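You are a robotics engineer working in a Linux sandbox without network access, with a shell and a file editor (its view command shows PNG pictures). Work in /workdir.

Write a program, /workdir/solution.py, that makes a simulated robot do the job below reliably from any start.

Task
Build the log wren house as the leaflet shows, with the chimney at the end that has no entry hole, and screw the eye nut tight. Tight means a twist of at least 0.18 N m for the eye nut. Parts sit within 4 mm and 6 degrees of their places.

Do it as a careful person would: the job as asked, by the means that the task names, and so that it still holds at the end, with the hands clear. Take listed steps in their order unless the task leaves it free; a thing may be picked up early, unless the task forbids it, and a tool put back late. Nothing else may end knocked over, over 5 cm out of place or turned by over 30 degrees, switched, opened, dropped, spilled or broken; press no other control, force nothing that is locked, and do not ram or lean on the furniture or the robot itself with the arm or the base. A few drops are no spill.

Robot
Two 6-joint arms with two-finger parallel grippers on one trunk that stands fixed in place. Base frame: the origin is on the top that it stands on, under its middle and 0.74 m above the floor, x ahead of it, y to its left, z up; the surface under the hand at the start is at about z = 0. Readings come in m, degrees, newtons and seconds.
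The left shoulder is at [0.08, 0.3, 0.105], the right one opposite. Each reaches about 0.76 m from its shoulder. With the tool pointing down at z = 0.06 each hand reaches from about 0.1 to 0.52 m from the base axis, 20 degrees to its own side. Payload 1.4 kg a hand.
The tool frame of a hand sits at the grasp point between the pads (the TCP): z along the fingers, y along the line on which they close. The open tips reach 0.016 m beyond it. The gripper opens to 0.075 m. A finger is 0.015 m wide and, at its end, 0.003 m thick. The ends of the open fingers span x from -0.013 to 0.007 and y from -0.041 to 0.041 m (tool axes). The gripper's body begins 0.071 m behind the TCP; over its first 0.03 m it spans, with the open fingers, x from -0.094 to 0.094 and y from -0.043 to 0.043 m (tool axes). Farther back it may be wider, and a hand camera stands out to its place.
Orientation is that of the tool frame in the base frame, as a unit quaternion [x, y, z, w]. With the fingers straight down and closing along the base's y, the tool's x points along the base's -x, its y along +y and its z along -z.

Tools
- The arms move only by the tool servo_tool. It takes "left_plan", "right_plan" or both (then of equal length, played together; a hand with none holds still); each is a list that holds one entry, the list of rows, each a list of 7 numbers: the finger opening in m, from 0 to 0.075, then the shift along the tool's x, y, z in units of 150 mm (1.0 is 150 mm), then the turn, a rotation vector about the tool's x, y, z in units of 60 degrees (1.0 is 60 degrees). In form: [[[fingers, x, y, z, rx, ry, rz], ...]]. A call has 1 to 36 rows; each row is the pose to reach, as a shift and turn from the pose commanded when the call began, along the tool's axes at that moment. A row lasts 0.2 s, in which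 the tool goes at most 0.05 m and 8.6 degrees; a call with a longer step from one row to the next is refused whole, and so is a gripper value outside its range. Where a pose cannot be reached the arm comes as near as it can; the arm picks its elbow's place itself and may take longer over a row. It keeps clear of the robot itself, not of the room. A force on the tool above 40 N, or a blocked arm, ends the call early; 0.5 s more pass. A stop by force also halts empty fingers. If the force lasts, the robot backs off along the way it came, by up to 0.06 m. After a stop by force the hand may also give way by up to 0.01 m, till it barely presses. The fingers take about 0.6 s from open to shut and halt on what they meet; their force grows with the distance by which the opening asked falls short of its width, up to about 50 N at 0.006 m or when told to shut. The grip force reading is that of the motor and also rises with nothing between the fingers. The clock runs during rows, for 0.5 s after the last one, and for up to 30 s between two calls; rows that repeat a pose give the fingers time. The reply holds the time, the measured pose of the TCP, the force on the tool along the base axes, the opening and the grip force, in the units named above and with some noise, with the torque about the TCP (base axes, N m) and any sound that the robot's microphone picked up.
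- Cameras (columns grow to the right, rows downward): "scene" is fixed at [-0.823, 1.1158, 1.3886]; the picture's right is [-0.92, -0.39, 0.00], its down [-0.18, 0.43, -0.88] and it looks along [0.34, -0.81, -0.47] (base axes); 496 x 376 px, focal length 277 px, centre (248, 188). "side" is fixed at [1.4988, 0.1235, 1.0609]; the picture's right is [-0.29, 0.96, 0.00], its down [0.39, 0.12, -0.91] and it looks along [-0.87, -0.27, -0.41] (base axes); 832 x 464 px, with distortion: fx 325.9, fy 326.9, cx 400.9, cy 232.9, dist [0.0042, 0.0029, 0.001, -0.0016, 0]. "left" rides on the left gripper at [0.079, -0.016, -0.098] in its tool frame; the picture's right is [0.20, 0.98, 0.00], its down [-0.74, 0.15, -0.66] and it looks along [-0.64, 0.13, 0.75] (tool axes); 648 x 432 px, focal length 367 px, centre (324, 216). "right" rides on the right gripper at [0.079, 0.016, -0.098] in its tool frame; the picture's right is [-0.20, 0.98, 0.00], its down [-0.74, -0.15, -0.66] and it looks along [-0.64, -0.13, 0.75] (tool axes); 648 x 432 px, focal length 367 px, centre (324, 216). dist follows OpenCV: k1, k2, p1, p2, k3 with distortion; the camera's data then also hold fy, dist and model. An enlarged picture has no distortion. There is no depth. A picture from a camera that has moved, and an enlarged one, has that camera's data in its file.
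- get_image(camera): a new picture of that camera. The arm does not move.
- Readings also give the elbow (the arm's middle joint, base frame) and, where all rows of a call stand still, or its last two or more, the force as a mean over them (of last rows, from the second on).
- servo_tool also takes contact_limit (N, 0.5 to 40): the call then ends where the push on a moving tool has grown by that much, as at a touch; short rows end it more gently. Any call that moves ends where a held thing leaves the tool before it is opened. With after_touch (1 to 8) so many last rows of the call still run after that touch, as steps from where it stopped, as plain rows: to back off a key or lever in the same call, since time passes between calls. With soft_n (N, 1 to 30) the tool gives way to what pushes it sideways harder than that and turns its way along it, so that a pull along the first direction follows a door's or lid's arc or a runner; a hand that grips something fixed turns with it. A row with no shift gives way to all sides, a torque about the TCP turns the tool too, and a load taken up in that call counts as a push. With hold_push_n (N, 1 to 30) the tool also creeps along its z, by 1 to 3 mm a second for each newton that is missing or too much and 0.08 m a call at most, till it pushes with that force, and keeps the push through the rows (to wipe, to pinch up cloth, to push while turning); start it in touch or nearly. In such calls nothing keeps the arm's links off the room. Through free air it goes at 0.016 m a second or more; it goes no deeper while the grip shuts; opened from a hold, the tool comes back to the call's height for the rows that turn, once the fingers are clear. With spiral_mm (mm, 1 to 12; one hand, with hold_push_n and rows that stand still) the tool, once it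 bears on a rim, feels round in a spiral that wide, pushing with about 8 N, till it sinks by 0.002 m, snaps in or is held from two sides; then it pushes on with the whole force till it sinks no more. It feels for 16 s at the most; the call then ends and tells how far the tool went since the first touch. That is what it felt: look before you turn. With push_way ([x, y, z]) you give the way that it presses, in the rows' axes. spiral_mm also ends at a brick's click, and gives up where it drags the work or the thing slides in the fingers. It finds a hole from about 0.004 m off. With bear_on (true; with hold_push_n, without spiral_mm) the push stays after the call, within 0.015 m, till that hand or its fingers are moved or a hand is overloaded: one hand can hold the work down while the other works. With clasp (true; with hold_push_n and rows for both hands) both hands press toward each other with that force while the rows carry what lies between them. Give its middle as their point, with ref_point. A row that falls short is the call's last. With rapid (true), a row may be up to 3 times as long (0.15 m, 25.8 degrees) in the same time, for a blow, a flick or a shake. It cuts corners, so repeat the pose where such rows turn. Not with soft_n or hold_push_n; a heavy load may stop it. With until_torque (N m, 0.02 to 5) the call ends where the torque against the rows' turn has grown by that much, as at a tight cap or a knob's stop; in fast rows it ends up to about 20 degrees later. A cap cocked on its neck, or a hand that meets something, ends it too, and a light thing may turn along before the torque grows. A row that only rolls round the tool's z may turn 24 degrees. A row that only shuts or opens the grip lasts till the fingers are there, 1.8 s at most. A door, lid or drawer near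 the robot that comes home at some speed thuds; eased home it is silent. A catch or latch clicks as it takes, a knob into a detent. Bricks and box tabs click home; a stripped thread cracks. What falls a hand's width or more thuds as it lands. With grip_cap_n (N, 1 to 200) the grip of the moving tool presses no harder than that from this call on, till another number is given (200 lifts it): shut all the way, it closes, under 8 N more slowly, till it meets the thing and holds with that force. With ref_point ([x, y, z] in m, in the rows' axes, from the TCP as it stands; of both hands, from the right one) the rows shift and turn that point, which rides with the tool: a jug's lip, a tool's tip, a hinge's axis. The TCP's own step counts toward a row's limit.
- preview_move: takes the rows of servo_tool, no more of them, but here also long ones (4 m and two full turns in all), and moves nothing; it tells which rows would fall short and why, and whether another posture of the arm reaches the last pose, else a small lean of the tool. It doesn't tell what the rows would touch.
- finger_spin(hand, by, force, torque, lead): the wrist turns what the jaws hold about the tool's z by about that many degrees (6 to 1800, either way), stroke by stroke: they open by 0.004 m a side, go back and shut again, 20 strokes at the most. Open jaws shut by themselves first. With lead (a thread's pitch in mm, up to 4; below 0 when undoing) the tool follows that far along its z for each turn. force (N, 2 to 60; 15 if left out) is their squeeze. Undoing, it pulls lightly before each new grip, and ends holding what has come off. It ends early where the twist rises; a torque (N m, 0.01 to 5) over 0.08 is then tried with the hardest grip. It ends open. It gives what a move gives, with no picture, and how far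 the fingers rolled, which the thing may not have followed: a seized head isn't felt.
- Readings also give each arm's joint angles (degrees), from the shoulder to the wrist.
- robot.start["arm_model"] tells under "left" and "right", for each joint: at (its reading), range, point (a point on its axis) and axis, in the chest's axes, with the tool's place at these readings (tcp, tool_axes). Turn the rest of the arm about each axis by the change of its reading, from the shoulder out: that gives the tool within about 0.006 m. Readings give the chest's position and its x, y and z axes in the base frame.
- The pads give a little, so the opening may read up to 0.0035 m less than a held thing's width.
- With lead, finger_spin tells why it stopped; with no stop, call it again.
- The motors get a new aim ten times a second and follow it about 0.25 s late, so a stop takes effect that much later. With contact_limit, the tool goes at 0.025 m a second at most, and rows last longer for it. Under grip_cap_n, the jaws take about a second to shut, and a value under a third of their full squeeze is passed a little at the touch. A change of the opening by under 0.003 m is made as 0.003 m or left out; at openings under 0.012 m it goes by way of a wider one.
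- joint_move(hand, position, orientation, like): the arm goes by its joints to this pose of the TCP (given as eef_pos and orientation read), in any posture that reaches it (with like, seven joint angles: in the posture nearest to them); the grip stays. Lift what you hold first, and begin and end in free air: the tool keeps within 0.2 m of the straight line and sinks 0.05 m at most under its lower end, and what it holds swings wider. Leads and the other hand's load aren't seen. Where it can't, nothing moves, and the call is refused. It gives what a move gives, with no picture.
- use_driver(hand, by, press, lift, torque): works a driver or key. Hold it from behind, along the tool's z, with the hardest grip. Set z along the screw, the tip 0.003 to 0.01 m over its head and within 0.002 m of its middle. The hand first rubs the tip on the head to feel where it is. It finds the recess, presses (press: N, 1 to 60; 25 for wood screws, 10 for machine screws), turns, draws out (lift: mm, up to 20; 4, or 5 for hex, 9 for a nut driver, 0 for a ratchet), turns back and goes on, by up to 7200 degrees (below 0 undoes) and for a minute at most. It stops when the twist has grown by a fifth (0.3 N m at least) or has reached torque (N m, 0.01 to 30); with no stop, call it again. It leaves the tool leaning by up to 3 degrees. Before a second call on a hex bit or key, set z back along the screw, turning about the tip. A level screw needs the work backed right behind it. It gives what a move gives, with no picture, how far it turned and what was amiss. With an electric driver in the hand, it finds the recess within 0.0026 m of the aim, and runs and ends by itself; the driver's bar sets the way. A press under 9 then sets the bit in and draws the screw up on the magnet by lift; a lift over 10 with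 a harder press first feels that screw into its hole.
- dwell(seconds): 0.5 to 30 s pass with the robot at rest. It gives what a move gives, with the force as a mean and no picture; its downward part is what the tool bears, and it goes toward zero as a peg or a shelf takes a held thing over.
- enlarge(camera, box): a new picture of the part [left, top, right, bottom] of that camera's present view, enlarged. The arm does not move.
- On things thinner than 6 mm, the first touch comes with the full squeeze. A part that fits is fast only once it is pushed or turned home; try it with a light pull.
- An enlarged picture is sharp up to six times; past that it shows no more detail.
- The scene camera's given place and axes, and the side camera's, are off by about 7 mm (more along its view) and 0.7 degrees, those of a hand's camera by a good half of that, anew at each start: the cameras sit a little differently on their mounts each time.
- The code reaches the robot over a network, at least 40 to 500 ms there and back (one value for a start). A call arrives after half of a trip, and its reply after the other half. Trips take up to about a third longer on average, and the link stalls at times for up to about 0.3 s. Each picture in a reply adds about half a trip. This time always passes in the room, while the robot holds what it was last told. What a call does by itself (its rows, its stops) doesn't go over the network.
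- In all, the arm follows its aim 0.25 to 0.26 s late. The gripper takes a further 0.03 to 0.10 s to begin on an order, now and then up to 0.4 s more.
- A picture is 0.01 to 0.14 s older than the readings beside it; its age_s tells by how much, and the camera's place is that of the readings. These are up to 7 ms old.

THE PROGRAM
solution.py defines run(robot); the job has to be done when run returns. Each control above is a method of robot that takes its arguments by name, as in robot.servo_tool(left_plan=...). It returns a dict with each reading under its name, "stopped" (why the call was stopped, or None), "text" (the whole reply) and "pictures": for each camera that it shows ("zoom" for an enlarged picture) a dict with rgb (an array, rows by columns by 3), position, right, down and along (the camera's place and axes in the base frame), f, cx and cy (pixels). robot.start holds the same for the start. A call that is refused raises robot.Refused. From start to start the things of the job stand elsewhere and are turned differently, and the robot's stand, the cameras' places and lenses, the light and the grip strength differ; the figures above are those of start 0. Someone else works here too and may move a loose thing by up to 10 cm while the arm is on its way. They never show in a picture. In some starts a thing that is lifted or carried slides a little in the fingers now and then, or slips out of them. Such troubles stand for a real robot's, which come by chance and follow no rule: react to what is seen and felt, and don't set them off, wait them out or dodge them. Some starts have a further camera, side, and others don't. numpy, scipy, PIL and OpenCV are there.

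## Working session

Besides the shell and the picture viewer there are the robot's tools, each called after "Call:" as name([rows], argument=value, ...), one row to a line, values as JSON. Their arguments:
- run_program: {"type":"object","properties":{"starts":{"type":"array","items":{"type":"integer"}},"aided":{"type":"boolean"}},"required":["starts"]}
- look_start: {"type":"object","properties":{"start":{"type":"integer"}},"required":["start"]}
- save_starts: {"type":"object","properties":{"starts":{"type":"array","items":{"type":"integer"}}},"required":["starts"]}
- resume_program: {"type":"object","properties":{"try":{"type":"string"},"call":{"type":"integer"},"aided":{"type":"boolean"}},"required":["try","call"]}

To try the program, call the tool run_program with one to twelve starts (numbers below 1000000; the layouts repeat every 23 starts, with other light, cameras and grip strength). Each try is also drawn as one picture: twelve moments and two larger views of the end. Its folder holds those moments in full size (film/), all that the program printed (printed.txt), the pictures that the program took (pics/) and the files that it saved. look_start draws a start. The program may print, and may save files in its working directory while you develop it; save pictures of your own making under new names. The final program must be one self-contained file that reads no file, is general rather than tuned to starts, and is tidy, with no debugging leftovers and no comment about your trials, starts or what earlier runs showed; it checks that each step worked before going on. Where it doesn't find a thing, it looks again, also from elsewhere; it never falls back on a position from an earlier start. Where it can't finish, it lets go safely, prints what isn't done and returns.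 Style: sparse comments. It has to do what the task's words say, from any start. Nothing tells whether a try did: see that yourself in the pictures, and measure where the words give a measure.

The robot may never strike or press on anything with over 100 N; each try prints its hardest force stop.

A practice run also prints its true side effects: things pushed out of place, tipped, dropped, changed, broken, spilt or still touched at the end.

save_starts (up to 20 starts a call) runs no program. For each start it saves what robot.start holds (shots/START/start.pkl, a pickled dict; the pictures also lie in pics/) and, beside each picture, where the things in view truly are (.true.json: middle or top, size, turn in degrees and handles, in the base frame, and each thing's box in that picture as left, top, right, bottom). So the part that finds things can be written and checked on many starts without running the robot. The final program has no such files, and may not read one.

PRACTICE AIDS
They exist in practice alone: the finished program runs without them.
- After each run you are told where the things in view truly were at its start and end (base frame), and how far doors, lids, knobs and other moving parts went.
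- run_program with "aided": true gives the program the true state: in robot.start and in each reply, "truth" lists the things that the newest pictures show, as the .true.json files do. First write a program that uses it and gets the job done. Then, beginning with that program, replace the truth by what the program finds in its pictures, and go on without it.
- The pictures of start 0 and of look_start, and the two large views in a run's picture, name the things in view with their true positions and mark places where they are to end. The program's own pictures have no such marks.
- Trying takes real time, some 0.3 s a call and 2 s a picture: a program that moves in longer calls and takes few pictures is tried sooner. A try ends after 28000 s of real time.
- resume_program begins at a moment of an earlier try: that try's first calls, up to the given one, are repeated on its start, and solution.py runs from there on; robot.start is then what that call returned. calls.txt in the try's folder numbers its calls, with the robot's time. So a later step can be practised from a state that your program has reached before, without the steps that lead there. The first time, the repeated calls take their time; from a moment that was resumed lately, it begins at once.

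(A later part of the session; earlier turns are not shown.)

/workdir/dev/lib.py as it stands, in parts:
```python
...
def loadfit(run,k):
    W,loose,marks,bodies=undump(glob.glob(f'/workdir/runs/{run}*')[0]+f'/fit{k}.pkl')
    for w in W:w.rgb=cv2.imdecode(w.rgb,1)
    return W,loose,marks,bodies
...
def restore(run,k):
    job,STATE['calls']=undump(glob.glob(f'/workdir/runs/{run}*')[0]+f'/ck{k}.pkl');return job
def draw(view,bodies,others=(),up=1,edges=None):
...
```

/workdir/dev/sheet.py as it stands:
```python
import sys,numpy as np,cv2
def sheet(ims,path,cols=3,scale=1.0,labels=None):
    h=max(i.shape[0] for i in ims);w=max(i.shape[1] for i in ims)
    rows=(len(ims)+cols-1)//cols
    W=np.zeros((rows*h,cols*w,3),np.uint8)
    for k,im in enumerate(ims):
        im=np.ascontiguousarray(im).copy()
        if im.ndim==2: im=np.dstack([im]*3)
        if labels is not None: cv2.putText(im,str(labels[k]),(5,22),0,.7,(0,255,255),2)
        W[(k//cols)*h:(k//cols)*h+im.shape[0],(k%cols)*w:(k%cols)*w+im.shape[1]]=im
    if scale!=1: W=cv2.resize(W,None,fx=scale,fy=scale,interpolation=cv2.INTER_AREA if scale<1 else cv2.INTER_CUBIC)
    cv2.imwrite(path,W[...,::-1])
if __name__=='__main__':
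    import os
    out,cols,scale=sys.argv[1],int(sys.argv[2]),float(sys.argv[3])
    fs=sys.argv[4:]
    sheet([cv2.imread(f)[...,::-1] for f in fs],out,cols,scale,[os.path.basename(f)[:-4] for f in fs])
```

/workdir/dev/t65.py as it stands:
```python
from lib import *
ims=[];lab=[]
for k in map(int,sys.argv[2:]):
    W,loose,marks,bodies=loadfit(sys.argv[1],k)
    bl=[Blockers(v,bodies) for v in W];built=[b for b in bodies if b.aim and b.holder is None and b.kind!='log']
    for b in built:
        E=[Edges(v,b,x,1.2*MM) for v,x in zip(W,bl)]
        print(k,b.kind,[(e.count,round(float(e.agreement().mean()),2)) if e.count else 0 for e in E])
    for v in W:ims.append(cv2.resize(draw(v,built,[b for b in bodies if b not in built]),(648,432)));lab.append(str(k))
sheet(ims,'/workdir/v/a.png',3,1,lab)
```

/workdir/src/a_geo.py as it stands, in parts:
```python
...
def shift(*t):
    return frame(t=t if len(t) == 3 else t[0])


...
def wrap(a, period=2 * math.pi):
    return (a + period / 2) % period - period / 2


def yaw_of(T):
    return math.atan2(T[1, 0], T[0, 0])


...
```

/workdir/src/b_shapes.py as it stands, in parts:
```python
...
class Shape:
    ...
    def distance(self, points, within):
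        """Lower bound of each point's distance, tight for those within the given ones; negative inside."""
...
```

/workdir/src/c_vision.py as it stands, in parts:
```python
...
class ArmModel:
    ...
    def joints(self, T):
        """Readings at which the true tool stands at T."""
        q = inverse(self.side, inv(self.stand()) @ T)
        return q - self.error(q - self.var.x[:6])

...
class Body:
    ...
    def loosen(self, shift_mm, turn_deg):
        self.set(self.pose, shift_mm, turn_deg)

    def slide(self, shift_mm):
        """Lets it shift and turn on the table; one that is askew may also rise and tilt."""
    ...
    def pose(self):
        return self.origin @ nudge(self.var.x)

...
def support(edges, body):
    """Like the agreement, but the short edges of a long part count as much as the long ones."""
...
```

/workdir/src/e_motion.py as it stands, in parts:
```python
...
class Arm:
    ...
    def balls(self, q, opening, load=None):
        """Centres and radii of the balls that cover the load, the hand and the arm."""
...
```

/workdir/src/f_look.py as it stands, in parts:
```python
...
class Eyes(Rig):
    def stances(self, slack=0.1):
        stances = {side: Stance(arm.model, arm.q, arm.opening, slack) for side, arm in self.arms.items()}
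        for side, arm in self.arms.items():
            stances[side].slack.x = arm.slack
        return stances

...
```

View /workdir/v/a.png

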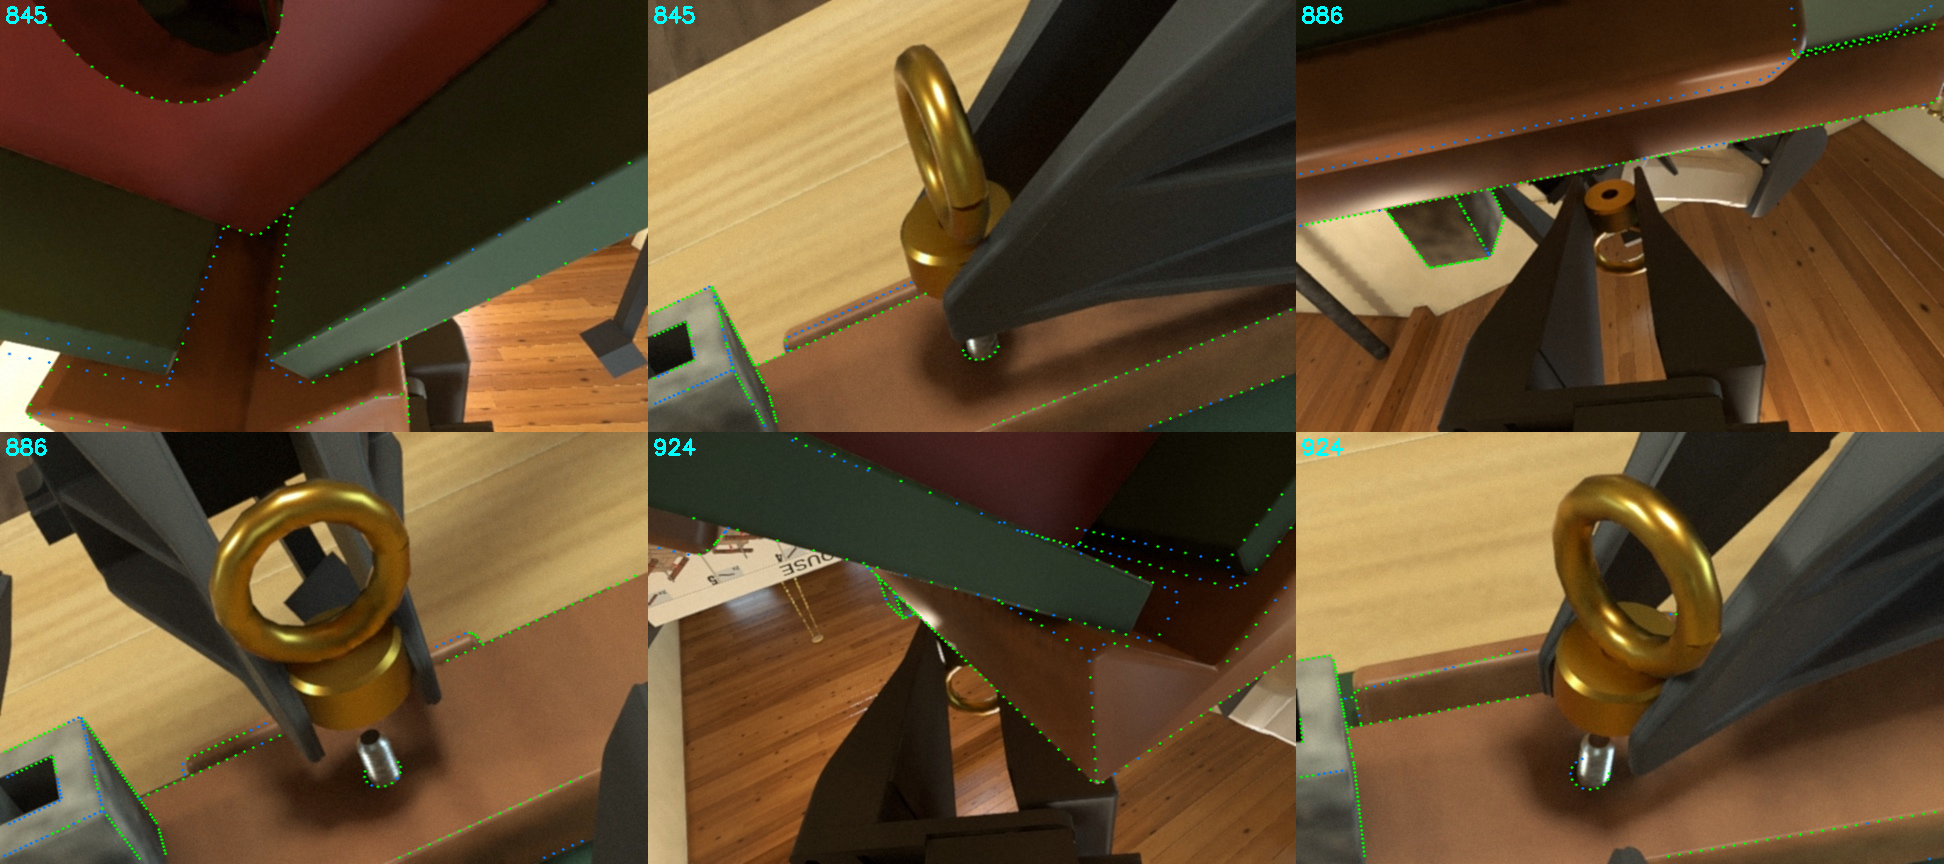

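```bash
cd /workdir/dev && cat > t66.py <<'E'
from lib import *
run=sys.argv[1]
job=restore(run,int(sys.argv[2]))
for k in map(int,sys.argv[3:]):
    W,loose,marks,bodies=loadfit(run,k)
    st=W[0].stances[W[0].side];arm=job.arms[W[0].side];T=arm.pose(st.q);built=[b for b in bodies if b.aim and b.holder is None]
    for dz in (0,-10,-20,-30,-45):
        Q=arm.joints(shift(0,0,dz*MM)@T)[None];c,r=arm.balls(Q,max(st.opening,0))
        D=np.array([b.shape.distance(put(inv(b.pose),c[0]),0.2)-r for b in built]);d=D.min(0)
        far=np.flatnonzero(r>6.5*MM);i=far[d[far].argmin()]
        print(k,dz,'%.1f'%(d[i]*1e3),put(inv(arm.pose(Q[0])),c[0][i])*1e3,r[i]*1e3,built[D[:,i].argmin()].kind,'tcp',T[:3,3]*1e3)
E
python t66.py 045_start92 741 751 842 845 881 924 975 980; ls ../runs/045_start92/fit9[6-8]*;  python t65.py 044_start115 775
```

```text
751 0 14.4 [-87.  23. -59.] 14.0 roof tcp [ 186.46 -203.91   64.87]
751 -10 6.2 [-87.  23. -59.] 14.0 roof tcp [ 186.46 -203.91   64.87]
751 -20 3.7 [-87.  23. -59.] 14.0 roof tcp [ 186.46 -203.91   64.87]
751 -30 -1.8 [-85.  31. -76.] 16.0 roof tcp [ 186.46 -203.91   64.87]
751 -45 0.8 [-85.  31. -76.] 16.0 roof tcp [ 186.46 -203.91   64.87]
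842 0 -6.5 [ -3. -31. -76.] 16.0 ridge tcp [327.37 -24.12 176.12]
842 -10 -16.4 [ -3. -10. -76.] 16.0 ridge tcp [327.37 -24.12 176.12]
842 -20 -20.0 [ -3.  10. -76.] 16.0 ridge tcp [327.37 -24.12 176.12]
842 -30 -20.0 [-19.4 -10.  -76. ] 16.0 ridge tcp [327.37 -24.12 176.12]
842 -45 -18.6 [-35.8 -10.  -76. ] 16.0 ridge tcp [327.37 -24.12 176.12]
845 0 9.7 [ -3.  31. -76.] 16.0 ridge tcp [325.44 -23.81 193.19]
845 -10 -0.3 [ -3.  31. -76.] 16.0 ridge tcp [325.44 -23.81 193.19]
845 -20 -9.5 [ -3.  10. -76.] 16.0 ridge tcp [325.44 -23.81 193.19]
845 -30 -19.5 [ -3.  10. -76.] 16.0 ridge tcp [325.44 -23.81 193.19]
845 -45 -18.1 [-19.4  10.  -76. ] 16.0 ridge tcp [325.44 -23.81 193.19]
881 0 19.1 [  85.   16. -108.] 20.0 roof tcp [332.5  -36.17 200.2 ]
881 -10 10.9 [  85.   16. -108.] 20.0 roof tcp [332.5  -36.17 200.2 ]
881 -20 3.5 [  85.   16. -108.] 20.0 roof tcp [332.5  -36.17 200.2 ]
881 -30 8.2 [  85.   16. -108.] 20.0 roof tcp [332.5  -36.17 200.2 ]
881 -45 9.5 [ -3.42  22.82 -50.  ] 10.41764705882353 roof tcp [332.5  -36.17 200.2 ]
924 0 11.9 [  85.   16. -108.] 20.0 roof tcp [326.83 -29.56 194.78]
924 -10 12.4 [  85.   16. -108.] 20.0 roof tcp [326.83 -29.56 194.78]
924 -20 2.7 [ -3.  10. -76.] 16.0 ridge tcp [326.83 -29.56 194.78]
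924 -30 -7.0 [ -3.  31. -76.] 16.0 ridge tcp [326.83 -29.56 194.78]
924 -45 -20.6 [ -5.  23. -59.] 14.0 ridge tcp [326.83 -29.56 194.78]
975 0 18.4 [  85.   16. -108.] 20.0 roof tcp [322.92 -31.85 200.06]
975 -10 18.4 [  85.   16. -108.] 20.0 roof tcp [322.92 -31.85 200.06]
975 -20 9.7 [ -1.12  19.78 -37.  ] 8.117307692307692 ridge tcp [322.92 -31.85 200.06]
975 -30 -0.3 [ -1.12  19.78 -37.  ] 8.117307692307692 ridge tcp [322.92 -31.85 200.06]
975 -45 -14.4 [ -3.  31. -76.] 16.0 ridge tcp [322.92 -31.85 200.06]
980 0 5.2 [ -3.  10. -76.] 16.0 ridge tcp [328.72 -28.53 178.05]
980 -10 -4.1 [ -3.  31. -76.] 16.0 ridge tcp [328.72 -28.53 178.05]
980 -20 -14.1 [ -3.  31. -76.] 16.0 ridge tcp [328.72 -28.53 178.05]
980 -30 -20.1 [ -3.  31. -76.] 16.0 ridge tcp [328.72 -28.53 178.05]
980 -45 -21.4 [-19.4  31.  -76. ] 16.0 ridge tcp [328.72 -28.53 178.05]
../runs/045_start92/fit964.pkl
../runs/045_start92/fit970.pkl
../runs/045_start92/fit975.pkl
../runs/045_start92/fit980.pkl
../runs/045_start92/fit984.pkl
775 plain [0, 0]
775 entry [(22, 0.29), 0]
775 roof [(23, 0.24), 0]
775 roof [(104, 0.59), 0]
775 ridge [(150, 0.36), (73, 0.19)]
775 chimney [(33, 0.4), (24, 0.22)]
```

View /workdir/v/a.png

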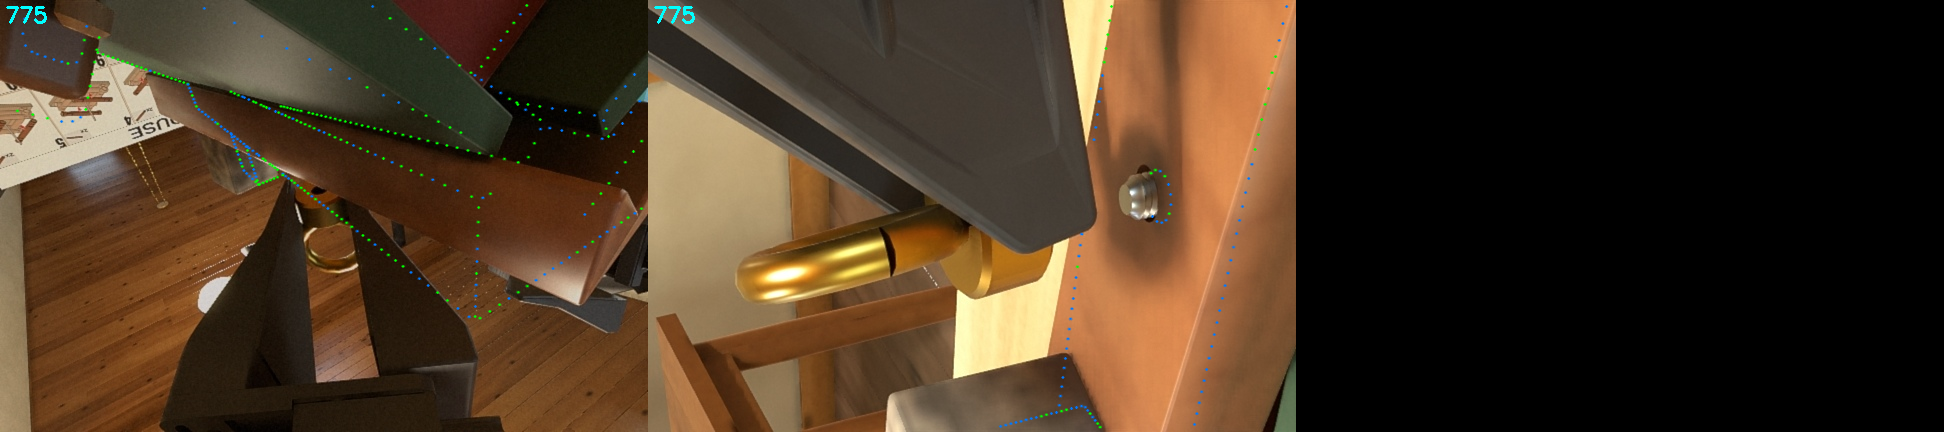

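```bash
cd /workdir/dev && cat > t67.py <<'E'
from lib import *
W,_,_,bodies=loadfit('045_start92',1115)
job=restore('045_start92',1115)
bodies=job.bodies;built=job.built
for v in W:
    for s in v.stances.values():s.slack.info=np.diag(np.full(6,(0.6*DEG)**-2))
for b in built:b.slide(3)
job.base.loosen([3,3,.01],[.01,.01,3]);job.cleats.loosen([.01,.01,.01],.01)
for b in built[16:]:b.loosen(3,3)
L=[job.cleats,job.base]+built
E=fit(W,L,[b.var for b in L]+[v.stances[v.side].slack for v in W],[],(6,4,2.2,1.2,1.2))
B=inv(job.base.pose);print('base',job.base.pose[:3,3]*1e3,yaw_of(job.base.pose)/DEG,'cleats',job.cleats.pose[:3,3]*1e3,support(E,job.base))
for b in built:
    try:A=b.aim(ideal=True)
    except TypeError:A=job.base.pose
    print(b.kind,'%.2f'%support(E,b),put(b.pose,b.shape.middle)*1e3,'%.1f'%(wrap(yaw_of(b.pose),math.pi/2)/DEG),'off',(b.pose[:3,3]-A[:3,3])*1e3)
sheet([draw(v,L) for v in W],'/workdir/v/a.png',2,1.4)
E
python t67.py
```

```text
base [335.83 -24.81  -0.  ] -1.7611759676254566 cleats [335.68 -25.68   0.07] 0.6795345939633175
log 0.72 [279.6  -22.86  27.78] -2.1 off [-1.26  0.26 -0.3 ]
log 0.60 [390.58 -27.64  27.75] -2.2 off [-0.23 -1.14 -0.33]
log 0.65 [337.31  30.    39.19] -2.3 off [-0.22 -0.16 -0.37]
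log 0.53 [333.1  -81.27  39.19] -2.3 off [-1.04 -1.49 -0.37]
log 0.66 [280.68 -24.15  50.93] -2.3 off [-0.18 -1.03 -0.11]
log 0.57 [390.56 -28.36  50.79] -2.3 off [-0.24 -1.86 -0.25]
log 0.35 [333.89 -80.61  61.79] -1.6 off [-0.26 -0.83 -0.73]
log 0.48 [338.69  27.53  62.08] -1.8 off [ 1.17 -2.64 -0.44]
log 0.00 [282.64 -24.92  73.75] -1.4 off [ 1.78 -1.8  -0.25]
log 0.00 [389.64 -29.65  73.83] -0.6 off [-1.17 -3.16 -0.17]
log 0.15 [335.18 -79.87  85.54] 1.2 off [ 1.04 -0.09  0.06]
log 0.51 [338.6   26.9   85.54] -2.2 off [ 1.07 -3.27  0.06]
plain 0.44 [393.17 -26.68 119.82] -1.5 off [ 2.39 -0.1   0.22]
entry 0.50 [282.67 -23.64 120.14] -1.6 off [ 1.85 -0.48  0.54]
roof 0.77 [339.81  30.78 129.19] -1.5 off [2.3  1.02 0.63]
roof 0.73 [336.71 -81.08 128.44] -1.8 off [ 2.62 -1.57 -0.02]
ridge 0.79 [337.43 -24.83 165.67] -2.0 off [  1.56  -0.08 150.17]
chimney 0.67 [395.06 -26.51 186.89] -3.8 off [ 59.13  -1.64 170.24]
nut 0.69 [336.04 -25.26 191.76] -3.9 off [  0.47  -0.8  170.27]
```

View /workdir/v/a.png

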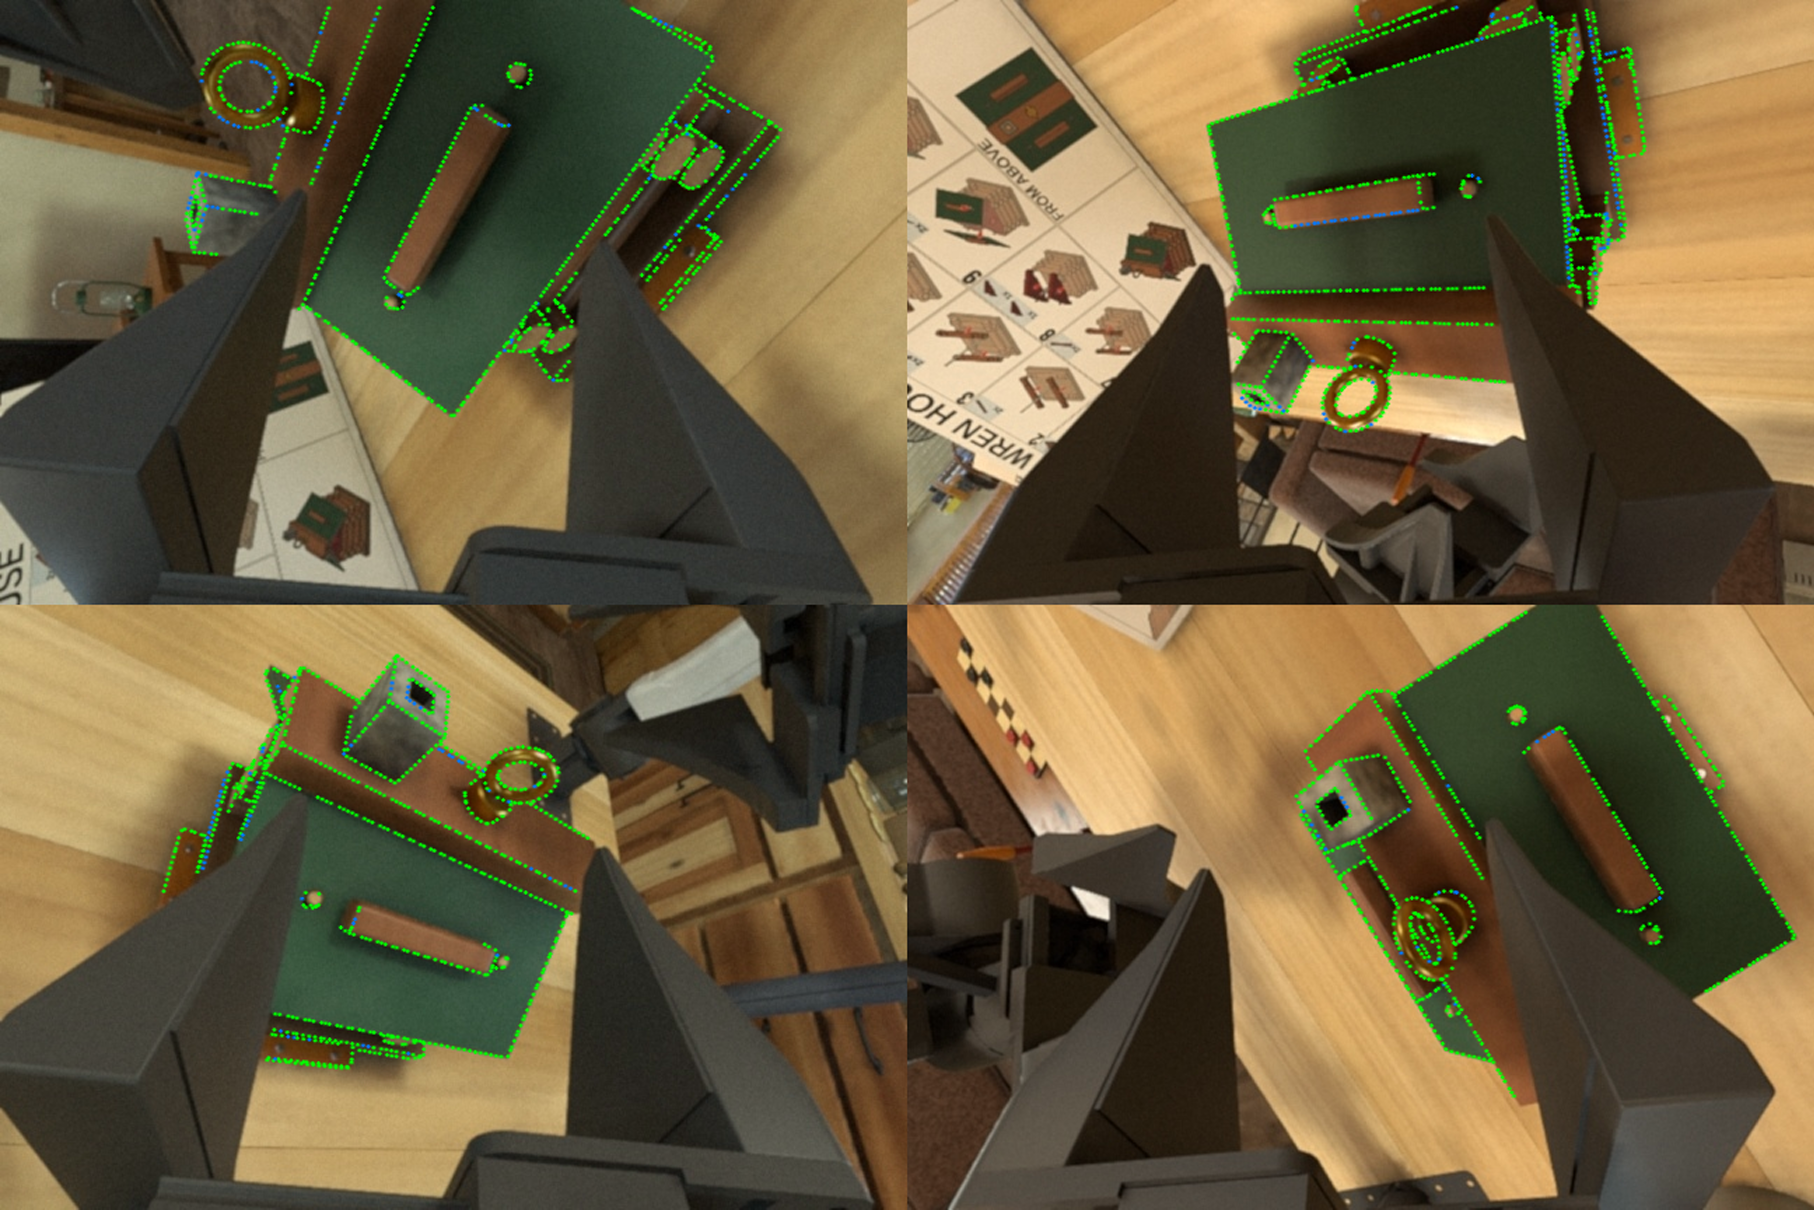

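```bash
cd /workdir; ls; wc -l src/*.py; ls runs | tail -20
```

```text
dev
pics
runs
shots
snap
solution.py
src
start0
v
   160 src/a_geo.py
   262 src/b_shapes.py
   373 src/c_vision.py
   250 src/d_detect.py
   284 src/e_motion.py
    92 src/f_look.py
   285 src/f_survey.py
   322 src/g_task.py
   456 src/h_house.py
  2484 total
038_start77
038_start78
038_start80
039_start102
039_start104
039_start105
039_start106
039_start107
039_start108
039_start110
039_start92
039_start96
039_start99
040_start115
040_start118
041_start115
042_start115
043_start115
044_start115
045_start92
```

```bash
cd /workdir; cat src/h_house.py
```

```text
# ---------------------------------------------------------------- building

COURSE, NUT_ON_ROD = 11.48 * MM, 175.6 * MM
PARTS = ["log"] * 12 + ["plain", "entry", "roof", "roof", "ridge", "chimney", "nut"]
NAMES = dict(plain="plain gable", entry="entry gable", roof="roof board", nut="eye nut")
LAYERS = [*np.arange(17) // 2, 9, 9]


class Builder(Hands):
    def __init__(self, robot):
        super().__init__(robot)
        self.clearings, self.drift, self.rehearsals = [2, 4, 6, 9, 12], np.zeros(2), 0
        self.views, self.suspects, self.tight = [], [], False

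    def fitted(self, kind):
        return next((b for b in self.built if b.kind == kind), None)

    def locate(self, views, bodies, learn=False):
        """Fits bodies together with the house, whose loose stack may have sheared or lost a part."""
        edges = self.measure(views, bodies + self.marks(), (8, 4, 2.2, 1.2), self.arms.values(), learn)
        for part in self.built:
            part.follow(support(edges, part) > 0.5)
        self.suspects += [part for part in self.built[-5:] if refuted(edges, part, 0.32 - 0.04 * self.doubt)]
        return edges

    def inspect(self, arm, body, touching=False):
        """Where both cameras show a part to be among those of the house, and how sure that is."""
        other, stances = self.arms[-arm.side], self.stances(0.35 if touching else 0.1)
        points = put(body.state(stances)[0], body.shape.balls)
        self.views = [self.shoot(arm, stances), self.shoot(other, stances, np.r_[points, points - 25 * MM * EZ])]
        for first in (True, False):
            if arm.held is body:
                body.pinch(2.5, 3)
            score = support(self.locate(self.views, [body], learn=not touching), body)
            if not (first and arm.held is body and score < GOOD and self.regard(arm, self.views) > score + 0.04):
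                return body.state(stances)[0], score

    def watch(self, arm, body, anew):
        """Has the other hand's camera look at a part from the side; anew, from elsewhere than last time."""
        points = put(body.state(self.stances())[0], body.shape.balls)
        near, unlike = 0.16 + 0.7 * body.shape.radius, self.views[1:] if anew else []
        return any(self.face(self.arms[-arm.side], points, (near, near + more), rise, [body], not anew, unlike)
                   for more, rise in ((0.1, (12, 40)), (0.2, (0, 60))))

    def lower(self, arm, target):
        """Rehearses the way down until it ends right over the place, then presses on; tells if the hand sank."""
        body = arm.held
        engage = HOLDS[body.kind].engage

        def tool(height):
            return target @ shift(*-self.drift, height) @ inv(body.pose)

        def error():
            return (inv(target) @ arm.pose() @ body.pose)[:3, 3]

        for _ in range(3):
            self.line(arm, tool(engage + 12 * MM), tool(engage + 2 * MM), step=5 * MM, hold=1)
            miss = error()[:2]
            note("log", "  rehearse", error() * 1e3, rotvec(inv(target) @ arm.pose() @ body.pose) / DEG, (arm.q - arm.goal) / DEG, self.drift * 1e3)
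            if np.abs(miss).max() < 0.8 * MM:
                break
            self.rehearsals = min(self.rehearsals + 1, 3)
            self.drift = self.drift + miss / (self.rehearsals + 0.5)
        self.line(arm, tool(engage - 10 * MM), step=4 * MM, hold=1)
        note("log", "  peck", error() * 1e3, rotvec(inv(target) @ arm.pose() @ body.pose) / DEG, (arm.q - arm.goal) / DEG)
        if error()[2] > engage - (2.5 if engage < 6 * MM else 5) * MM:
            return False
        if engage > 6 * MM:
            self.line(arm, tool(-5 * MM), step=4 * MM, hold=1)
            note("log", "  down", error() * 1e3)
        return True

    def sits(self, body, T, target, allowance=0.0):
        """Whether both ends of a part at T are in their place; the limit eases a little after setbacks."""
        ends = np.outer((1, -1), EX) * min(0.055, body.shape.high[0]) * (body.kind != "nut")
        miss = put(inv(target) @ T, ends) - ends
        angle = gap(T, target)[1]
        if body.kind == "nut":
            miss[:, 2], angle = np.maximum(miss[:, 2], 0), math.acos(min(T[:3, 2] @ target[:3, 2], 1))
        note("log", "  misfit", miss.ravel() * 1e3, rotvec(inv(target) @ T) / DEG)
        worst = max(np.abs(miss * (1.3, 1.3, 1.5)).max() / MM, 0.7 * angle / DEG)
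        return worst < 3.3 + allowance + min(0.3 * self.doubt, 1.5)

    def seat(self, arm, aim):
        """Brings the held part down into its place, measuring afresh before each try."""
        body, seen = arm.held, False
        rise = 0.8 * HOLDS[body.kind].rise * aim()[:3, 2]
        self.drift, self.rehearsals = np.zeros(2), 0
        for attempt in range(12):
            if attempt % 3 == 0 or not seen:
                self.watch(arm, body, anew=attempt > 0)
            seen = self.inspect(arm, body)[1] > 0.53 - 0.015 * (attempt + self.doubt)
            if self.suspects:
                raise Setback("the house is not as it was left")
            if not seen:
                continue
            offset = min(max(attempt - 2, 0) * 0.3, 1.5) * MM * about(2, 2.4 * attempt)[0]
            if self.lower(arm, aim() @ shift(offset)):
                T = self.inspect(arm, body, touching=True)[0]
                if self.sits(body, T, aim(), 0.3):
                    return T
            self.line(arm, shift(rise) @ arm.pose(), shift(rise) @ aim() @ inv(body.pose), step=8 * MM, hold=2)
            arm.learn(0.1)
        self.shaken = True
        raise Setback(f"the {body.kind} would not go in")

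    def square_up(self, arm, T, aim):
        """Draws a sheared stack back over the base by the part that has just gone in, which is at T."""
        body, lead = arm.held, -MM * EZ
        for attempt in range(3):
            miss = (aim(ideal=True) - T)[:3, 3] * (1, 1, 0)
            note("log", "  shear", miss * 1e3)
            if norm(miss) < 1.7 * MM:
                break
            lead = lead + miss * (attempt > 0)
            self.line(arm, shift(lead) @ aim(ideal=True) @ inv(body.pose), step=2 * MM, hold=1)
            T = self.inspect(arm, body, touching=True)[0]

    def place(self, arm, aim):
        body = arm.held
        rise = HOLDS[body.kind].rise * aim()[:3, 2]
        self.go(arm, shift(rise) @ aim() @ inv(body.pose))
        T = self.seat(arm, aim)
        if len(self.built) < 16:
            self.square_up(arm, T, aim)
        body.askew, body.aim = True, aim
        self.release(arm, rise)
        for _ in range(3):
            body.set(aim(), 1.5, 1.5)
            T, score = self.inspect(arm, body)
            note("log", "PLACED", body.kind, 0, score, body.pose[:3, 3] * 1e3)
            if self.sits(body, T, aim()) and score > 0.5:
                return self.accept(body, aim)
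            self.watch(arm, body, anew=True)
        if score < 0.55:
            self.lose(body)
        raise Setback(f"the {body.kind} does not sit")

    def accept(self, body, aim):
        """Counts a part as built; it may still shift within its play."""
        body.askew, body.aim, self.doubt = False, aim, 0
        body.slide(2 if len(self.built) < 16 else 0.7)
        self.built.append(body)
        if body.kind == "ridge":
            # The rod stands in its hole.
            self.base.set(flat(*body.pose[:2, 3], yaw_of(self.base.pose)), [0.6, 0.6, 0.01], [0.01, 0.01, 0.25])

    def wall(self, course, sign, flip, ideal=False):
        """Place of a log or gable: in the notches of the logs below, or ideally by the plan."""
        spot = (sign * 0.055, 0, math.pi / 2 + flip) if course % 2 else (0, sign * 0.055, flip)
        T = self.base.pose @ flat(*spot, DIM["sill_z"] * MM + min(course, 6) * COURSE)
        if course == 1 or ideal:
            return T
        notches = np.array([put(inv(T) @ b.pose, (s * 0.055, 0, 0)) for s in (1, -1)
                            for b in self.built[2 * course - 4:2 * course - 2]])
        a, b = (notches[norm(notches[:, :2] - (s * 0.055, 0)).argmin()] for s in (1, -1))
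        return T @ flat(*((a + b)[:2] / 2), (a - b)[1] / 0.11)

    def slope(self, sign, flip, ideal=False):
        """Place of a roof board, on the gables' pegs."""
        pitch = math.atan2(DIM["apex"] - DIM["eave"], DIM["gable_l"])
        feet = [put(turn(EY * s * pitch), EX * s * DIM["peg_s"] * MM) + EZ * DIM["apex"] * MM for s in (1, -1)]
        gables = [self.wall(7, s, 0, True) for s in (1, -1)] if ideal else [b.pose for b in self.built[12:14]]
        near, far = sorted((max(put(T, feet), key=lambda p: sign * p[1]) for T in gables), key=lambda p: p[0])
        heading = math.atan2((far - near)[1], (far - near)[0])
        return flat(*((near + far) / 2)[:2], heading, (near + far)[2] / 2) @ turn(-EX * sign * pitch) @ flat(0, 0, flip)

    def crest(self):
        near, far = sorted((put(b.pose, EZ * DIM["apex"] * MM) for b in self.built[12:14]), key=lambda p: p[0])
        heading = math.atan2((far - near)[1], (far - near)[0])
        return flat(*self.base.pose[:2, 3], heading, (near + far)[2] / 2 + (9.1 - DIM["ridge_v"]) * MM)

    def flue(self, yaw):
        return self.built[16].pose @ flat(DIM["stub_x"] * MM, 0, yaw, DIM["ridge_h"] * MM)

    def rod(self, yaw):
        return self.base.pose @ flat(0, 0, yaw, NUT_ON_ROD)

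    def vacancies(self, n):
        """What the leaflet asks for after n parts: kinds of part, each with a function that gives its place."""
        flips = (0, math.pi)
        if n < 14:
            wanted = [("log" if n < 12 else "plain" if s > 0 else "entry", partial(self.wall, n // 2 + 1, s, f))
                      for s in (1, -1) for f in flips]
        elif n < 16:
            wanted = [("roof", partial(self.slope, s, f)) for s in (1, -1) for f in flips]
        elif n == 16:
            wanted = [("ridge", self.crest)]
        elif not self.fitted("chimney"):
            wanted = [("chimney", partial(self.flue, yaw * DEG)) for yaw in FOUR]
        else:
            wanted = [("nut", partial(self.rod, yaw * DEG)) for yaw in range(0, 360, 15)]
        return [(kind, aim) for kind, aim in wanted if all(gap(aim(), b.pose)[0] > 9 * MM for b in self.built[-1:])]

    def misplaced(self, parts):
        """Those of the built parts that two rounds of views show out of place, with their best fits."""
        out, views = dict.fromkeys(parts), []
        for _ in range(2):
            for body in list(out) * (2 if len(out) == 1 else 1):
                views += self.glance(put(body.pose, body.shape.balls), (0.2, 0.3), (25, 65), views)
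            edges = self.locate(views, [])
            for body in [b for b in out if shows(edges, b)]:
                turns = body.pose @ flat(0, 0, np.arange(20, 180, 20) * DEG) if body.kind == "nut" else ()
                out[body] = score, seen = self.refit(views, body, partial(Body.loosen, shift_mm=2, turn_deg=2), turns)
                note("measure", self, views, [seen], [], {seen: score})
                if score > 0.4 and self.sits(body, seen.pose, body.aim(), 1.5):
                    del out[body]
        return {body: best for body, best in out.items() if best}

    def audit(self):
        """Looks at the top layer and at suspect parts; those out of place no longer count, nor those on them."""
        layers = dict(zip(self.built, LAYERS))
        parts = [b for b in self.built if layers[b] == layers[self.built[-1]] or b in self.suspects]
        out = self.misplaced([b for b in parts if not (b.kind == "nut" and self.tight)])
        lowest = min((layers[b] for b in out), default=np.inf)
        if lowest < LAYERS[-1] and self.fitted("nut") not in (None, *out):
            raise Setback("a part under the eye nut is out of place")
        for body in [b for b in self.built if b in out or layers[b] > lowest]:
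            score, seen = out.get(body, (1, body))
            note("log", "OUT", body.kind, score)
            self.built.remove(body)
            body.set(seen.pose)
            body.askew = True
            if score < 0.6:
                self.lose(body)
        self.suspects, self.shaken = [], bool(out and self.built) and layers[self.built[-1]] < lowest

    def move(self, body, arm, k, meeting, goal):
        note("plan", self, body, arm, k, goal, meeting)
        self.pick(arm, body, k)
        if meeting is not None:
            self.hand_over(arm, *meeting)
            arm = self.arms[-arm.side]
        if callable(goal):
            self.place(arm, goal)
        else:
            self.set_down(arm, goal)

    def cramped(self):
        """The loose parts that the house will have made hard to take when their turn comes."""
        future = copy.copy(self)
        future.built, future.bodies = list(self.built), [b for b in self.bodies if b in self.built or b.kind != "log"]
        for n in range(len(self.built), len(PARTS)):
            kind, aim = future.vacancies(n)[0]
            for body in [b for b in future.loose() if b.kind == kind][:1]:
                now, then = (min(rig.taking(arm, body, body.pose, 0).min() for arm in self.arms.values())
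                             for rig in (self, future))
                if then > max(now + 2, 8):
                    yield body
                future.bodies.remove(body)
            future.built.append(Body(kind, aim()))
            future.bodies.append(future.built[-1])

    def clear_site(self):
        """Moves a cramped part to a better spot, if there is one yet."""
        for body in self.cramped():
            try:
                plan = self.plan([body], [], aside=True)
            except NoWay:
                continue
            return self.move(*plan)

    def advance(self):
        """Takes one more part to its place, or a step nearer to it."""
        if self.lead is not None:
            return self.search()
        if self.built and (self.shaken or self.suspects):
            return self.audit()
        wanted, loose = self.vacancies(len(self.built)), self.loose()
        astray = sorted((b for b in loose if b.askew), key=lambda b: put(b.pose, b.shape.middle)[2])
        for body, (kind, aim) in itertools.product(astray, wanted):
            if body.kind == kind and (body.aim or kind == "nut") and self.sits(body, body.pose, aim()):
                return self.accept(body, aim)
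        if astray:
            aims = [aim for kind, aim in wanted if kind == astray[-1].kind and len(astray) == 1]
            return self.move(*self.plan(astray[-1:], aims, aside=not aims))
        if self.clearings and len(self.built) >= self.clearings[0]:
            del self.clearings[0]
            return self.clear_site()
        kinds = [kind for kind, _ in wanted if any(b.kind == kind for b in loose)]
        if not kinds:
            self.search()
            if wanted[0][0] in self.missing:
                raise Setback(f"no {wanted[0][0]} is to be found")
            return None
        kind = kinds[int(self.doubt) % 2 * -1]
        self.move(*self.plan([b for b in loose if b.kind == kind], [aim for w, aim in wanted if w == kind]))


# ---------------------------------------------------------------- the eye nut

EYE_TOP, FORK_END = 39.9 * MM, 108 * DEG
TIGHT, TIGHT_READING = 0.33, 0.45
EYE_GRASPS = Hold(0, 25, pinches(6.2, [(0, 0, DIM["ring_z"])], (-60, -50, -40, 40, 50, 60), depth=3, spare=18))


class Job(Builder):
    upset, setbacks = False, 0

    def play_left(self, nut):
        """The gap between the nut and the ridge."""
        return nut.pose[2, 3] - put(self.built[16].pose, EZ * DIM["ridge_h"] * MM)[2]

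    def sight_nut(self, arm, nut, sure=True):
        """Finds the nut's height and heading; it tries other headings where the expected one fits badly."""
        stances, others, tries = self.stances(0.2), [b for b in self.bodies if b is not nut], []
        view = self.shoot(arm, stances, put(nut.pose, box(70, 70, (-20, 55)) * MM))
        for yaw in np.array([0, 20, -20, 40, -40, 60, -60, 80, -80]) * DEG:
            guess = Body("nut", nut.pose @ flat(0, 0, yaw))
            guess.loosen([1.5, 1.5, 1], [0.5, 0.5, 10])
            tries.append((agreement(fit([view], [guess], [guess.var], others, (4, 2.2, 1.2))), guess.pose))
            if sure and tries[-1][0] > 0.65:
                break
        score, pose = max(tries, key=lambda t: t[0])
        nut.set(flat(*pose[:2, 3], yaw_of(pose), pose[2, 3]))
        note("measure", self, [view], [nut], [], {nut: score})
        note("log", "NUT seen", nut.pose[:3, 3] * 1e3, yaw_of(nut.pose) / DEG, "gap", self.play_left(nut) * 1e3, len(tries))
        if score < 0.4:
            self.shaken = True
            raise Setback("the nut is not seen on its rod")

    def fork(self, arm, nut, rolls, lift=0.0):
        """Tool poses astride the top of the eye, leaning outward no more than the wrist needs."""
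        top = shift(nut.pose[:3, 3] + (EYE_TOP + lift) * EZ) @ flat(0, 0, self.bearing(arm, nut))
        T = top @ frame(about(1, -np.arange(0, 36, 0.25) * DEG) @ DOWN) @ flat(0, 0, np.reshape(rolls, (-1, 1)))
        T = T @ shift(3 * MM, 0, -3 * MM)
        return T[np.arange(len(T)), (leeway(arm.side, arm.model.joints(T)) > 2 * DEG).argmax(1)]

    def bearing(self, arm, nut):
        return math.atan2(nut.pose[1, 3] - 0.3 * arm.side, nut.pose[0, 3] - 0.06)

    def run_down(self, nut):
        """Twirls the nut down its thread between half-open fingers until it resists."""
        arm, hover = self.arms[1 if nut.pose[1, 3] > 0 else -1], 22 * MM

        def aligned():
            return wrap(self.bearing(arm, nut) - yaw_of(nut.pose) + FORK_END - math.pi / 2, math.pi) - FORK_END + math.pi / 2

        def sweep(a, b):
            rolls = np.linspace(a, b, int(abs(b - a) / (6.5 * DEG)) + 2)
            self.play(arm, arm.joints(self.fork(arm, nut, rolls)), hold=1)

        self.park(self.arms[-arm.side])
        roll = aligned()
        self.go(arm, self.fork(arm, nut, roll, hover)[0], 0.046)
        self.sight_nut(arm, nut, sure=False)
        self.line(arm, self.fork(arm, nut, roll)[0], step=8 * MM, hold=1)
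        resists = False
        for _ in range(20):
            sweep(roll, aligned())
            self.grip(arm, 0.012, hold=2)
            for start, roll in itertools.pairwise(np.linspace(aligned(), FORK_END, 3)):
                sweep(start, roll)
                resists = arm.squeeze > 4.5
                note("log", "NUT fork", roll / DEG, arm.squeeze, arm.torque)
                if resists:
                    break
            nut.set(flat(*nut.pose[:2, 3], self.bearing(arm, nut) - roll + 15 * DEG, nut.pose[2, 3] - 0.4 * MM))
            self.grip(arm, 0.046, hold=1)
            self.sight_nut(arm, nut)
            if resists:
                break
        self.line(arm, self.fork(arm, nut, roll, hover)[0], step=8 * MM, hold=1)

    def wrench(self, nut):
        """One stroke with a firm grip on the eye; tells if the twist came up to tight."""
        up, steps, choices = shift(EYE_GRASPS.rise * EZ), flat(0, 0, np.arange(10, -150, -10) * DEG), []
        for arm, (G, cost) in itertools.product(self.arms.values(), zip(EYE_GRASPS.grasps, EYE_GRASPS.costs)):
            free = np.isfinite(self.rate(arm, nut, nut.pose @ steps @ G, up[:3, 3], EYE_GRASPS.openings[0]))
            count = np.argmin(np.r_[free, False])
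            choices.append((count - cost / 2 - self.random.random() * self.doubt, count, arm, G))
        _, count, arm, G = max(choices, key=lambda c: c[0])
        if count < 4:
            raise Setback("the eye nut is out of reach")
        self.park(self.arms[-arm.side])
        self.go(arm, up @ nut.pose @ steps[0] @ G, EYE_GRASPS.openings[0])
        self.sight_nut(arm, nut, sure=False)
        self.line(arm, up @ nut.pose @ steps[0] @ G, up @ nut.pose @ G, step=8 * MM, hold=1)
        wanted = max(arm.torque[2] + TIGHT, TIGHT_READING)
        note("log", "NUT idle", arm.name, count, arm.torque)
        self.line(arm, nut.pose @ G, step=6 * MM, hold=1)
        self.grip(arm, 0.0, hold=1)
        gripped, tight = 3.5 * MM < arm.opening < 8 * MM, False
        start, held = nut.pose, inv(arm.pose()) @ nut.pose
        for step in steps[2:count] if gripped else ():
            self.line(arm, start @ step @ G, step=8 * MM, hold=1)
            nut.set(flat(*start[:2, 3], yaw_of(arm.pose() @ held), start[2, 3]))
            twist = arm.torque[2]
            note("log", "NUT turn", yaw_of(step) / DEG, yaw_of(inv(start) @ nut.pose) / DEG, arm.torque, arm.opening * 1e3)
            if twist > wanted - 0.03:
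                self.call("dwell", seconds=0.5)
                tight = (twist + arm.torque[2]) / 2 > wanted
                note("log", "NUT dwell", arm.torque)
                if tight:
                    break
        self.grip(arm, EYE_GRASPS.openings[0], hold=1)
        self.line(arm, up @ nut.pose @ G, step=8 * MM, hold=1)
        self.sight_nut(arm, nut)
        return tight

    def screw(self):
        nut = self.fitted("nut")
        if self.play_left(nut) > 1.5 * MM:
            self.run_down(nut)
        for _ in range(8):
            if self.wrench(nut):
                self.tight = self.play_left(nut) < 2 * MM
                break
        if not self.tight:
            raise Setback("the eye nut does not come tight")
        # The roof and all that is on it get a last look.
        self.suspects = self.built[14:]

    def complete(self):
        return len(self.built) == len(PARTS) and not (self.shaken or self.suspects)

    def work(self):
        """Goes on to the end, starting afresh after each setback until too many come in a row."""
        while not (self.tight and self.complete()):
            try:
                if self.upset:
                    self.recover()
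                    self.upset = False
                if not self.ready:
                    self.survey()
                elif self.complete():
                    self.screw()
                else:
                    self.advance()
                note("checkpoint", self)
            except (Setback, self.robot.Refused) as trouble:
                note("log", "SETBACK", trouble)
                self.upset, self.doubt, self.setbacks = True, self.doubt + 1, self.setbacks + 1
                if self.doubt > 10 or self.setbacks > 45:
                    raise

    def finish(self):
        """Lets go of what is held and takes both hands away from the house."""
        for step in (self.recover, *[partial(self.park, arm) for arm in self.arms.values()] * 2):
            try:
                step()
            except (Setback, self.robot.Refused) as trouble:
                print("While clearing the hands:", trouble)


def run(robot):
    job = Job(robot)
    try:
        job.work()
    except (Setback, robot.Refused) as trouble:
        print("Stopped:", trouble)
    job.finish()
    lacking = Counter(PARTS) - Counter(b.kind for b in job.built)
    undone = [f"fitting {count} x {NAMES.get(kind, kind)}" for kind, count in lacking.items()]
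    undone += ["tightening the eye nut"] * (not job.tight) + ["checking the house"] * bool(job.shaken or job.suspects)
    print("Not done: " + ", ".join(undone) if undone else "The house is built and the eye nut is tight.")
```

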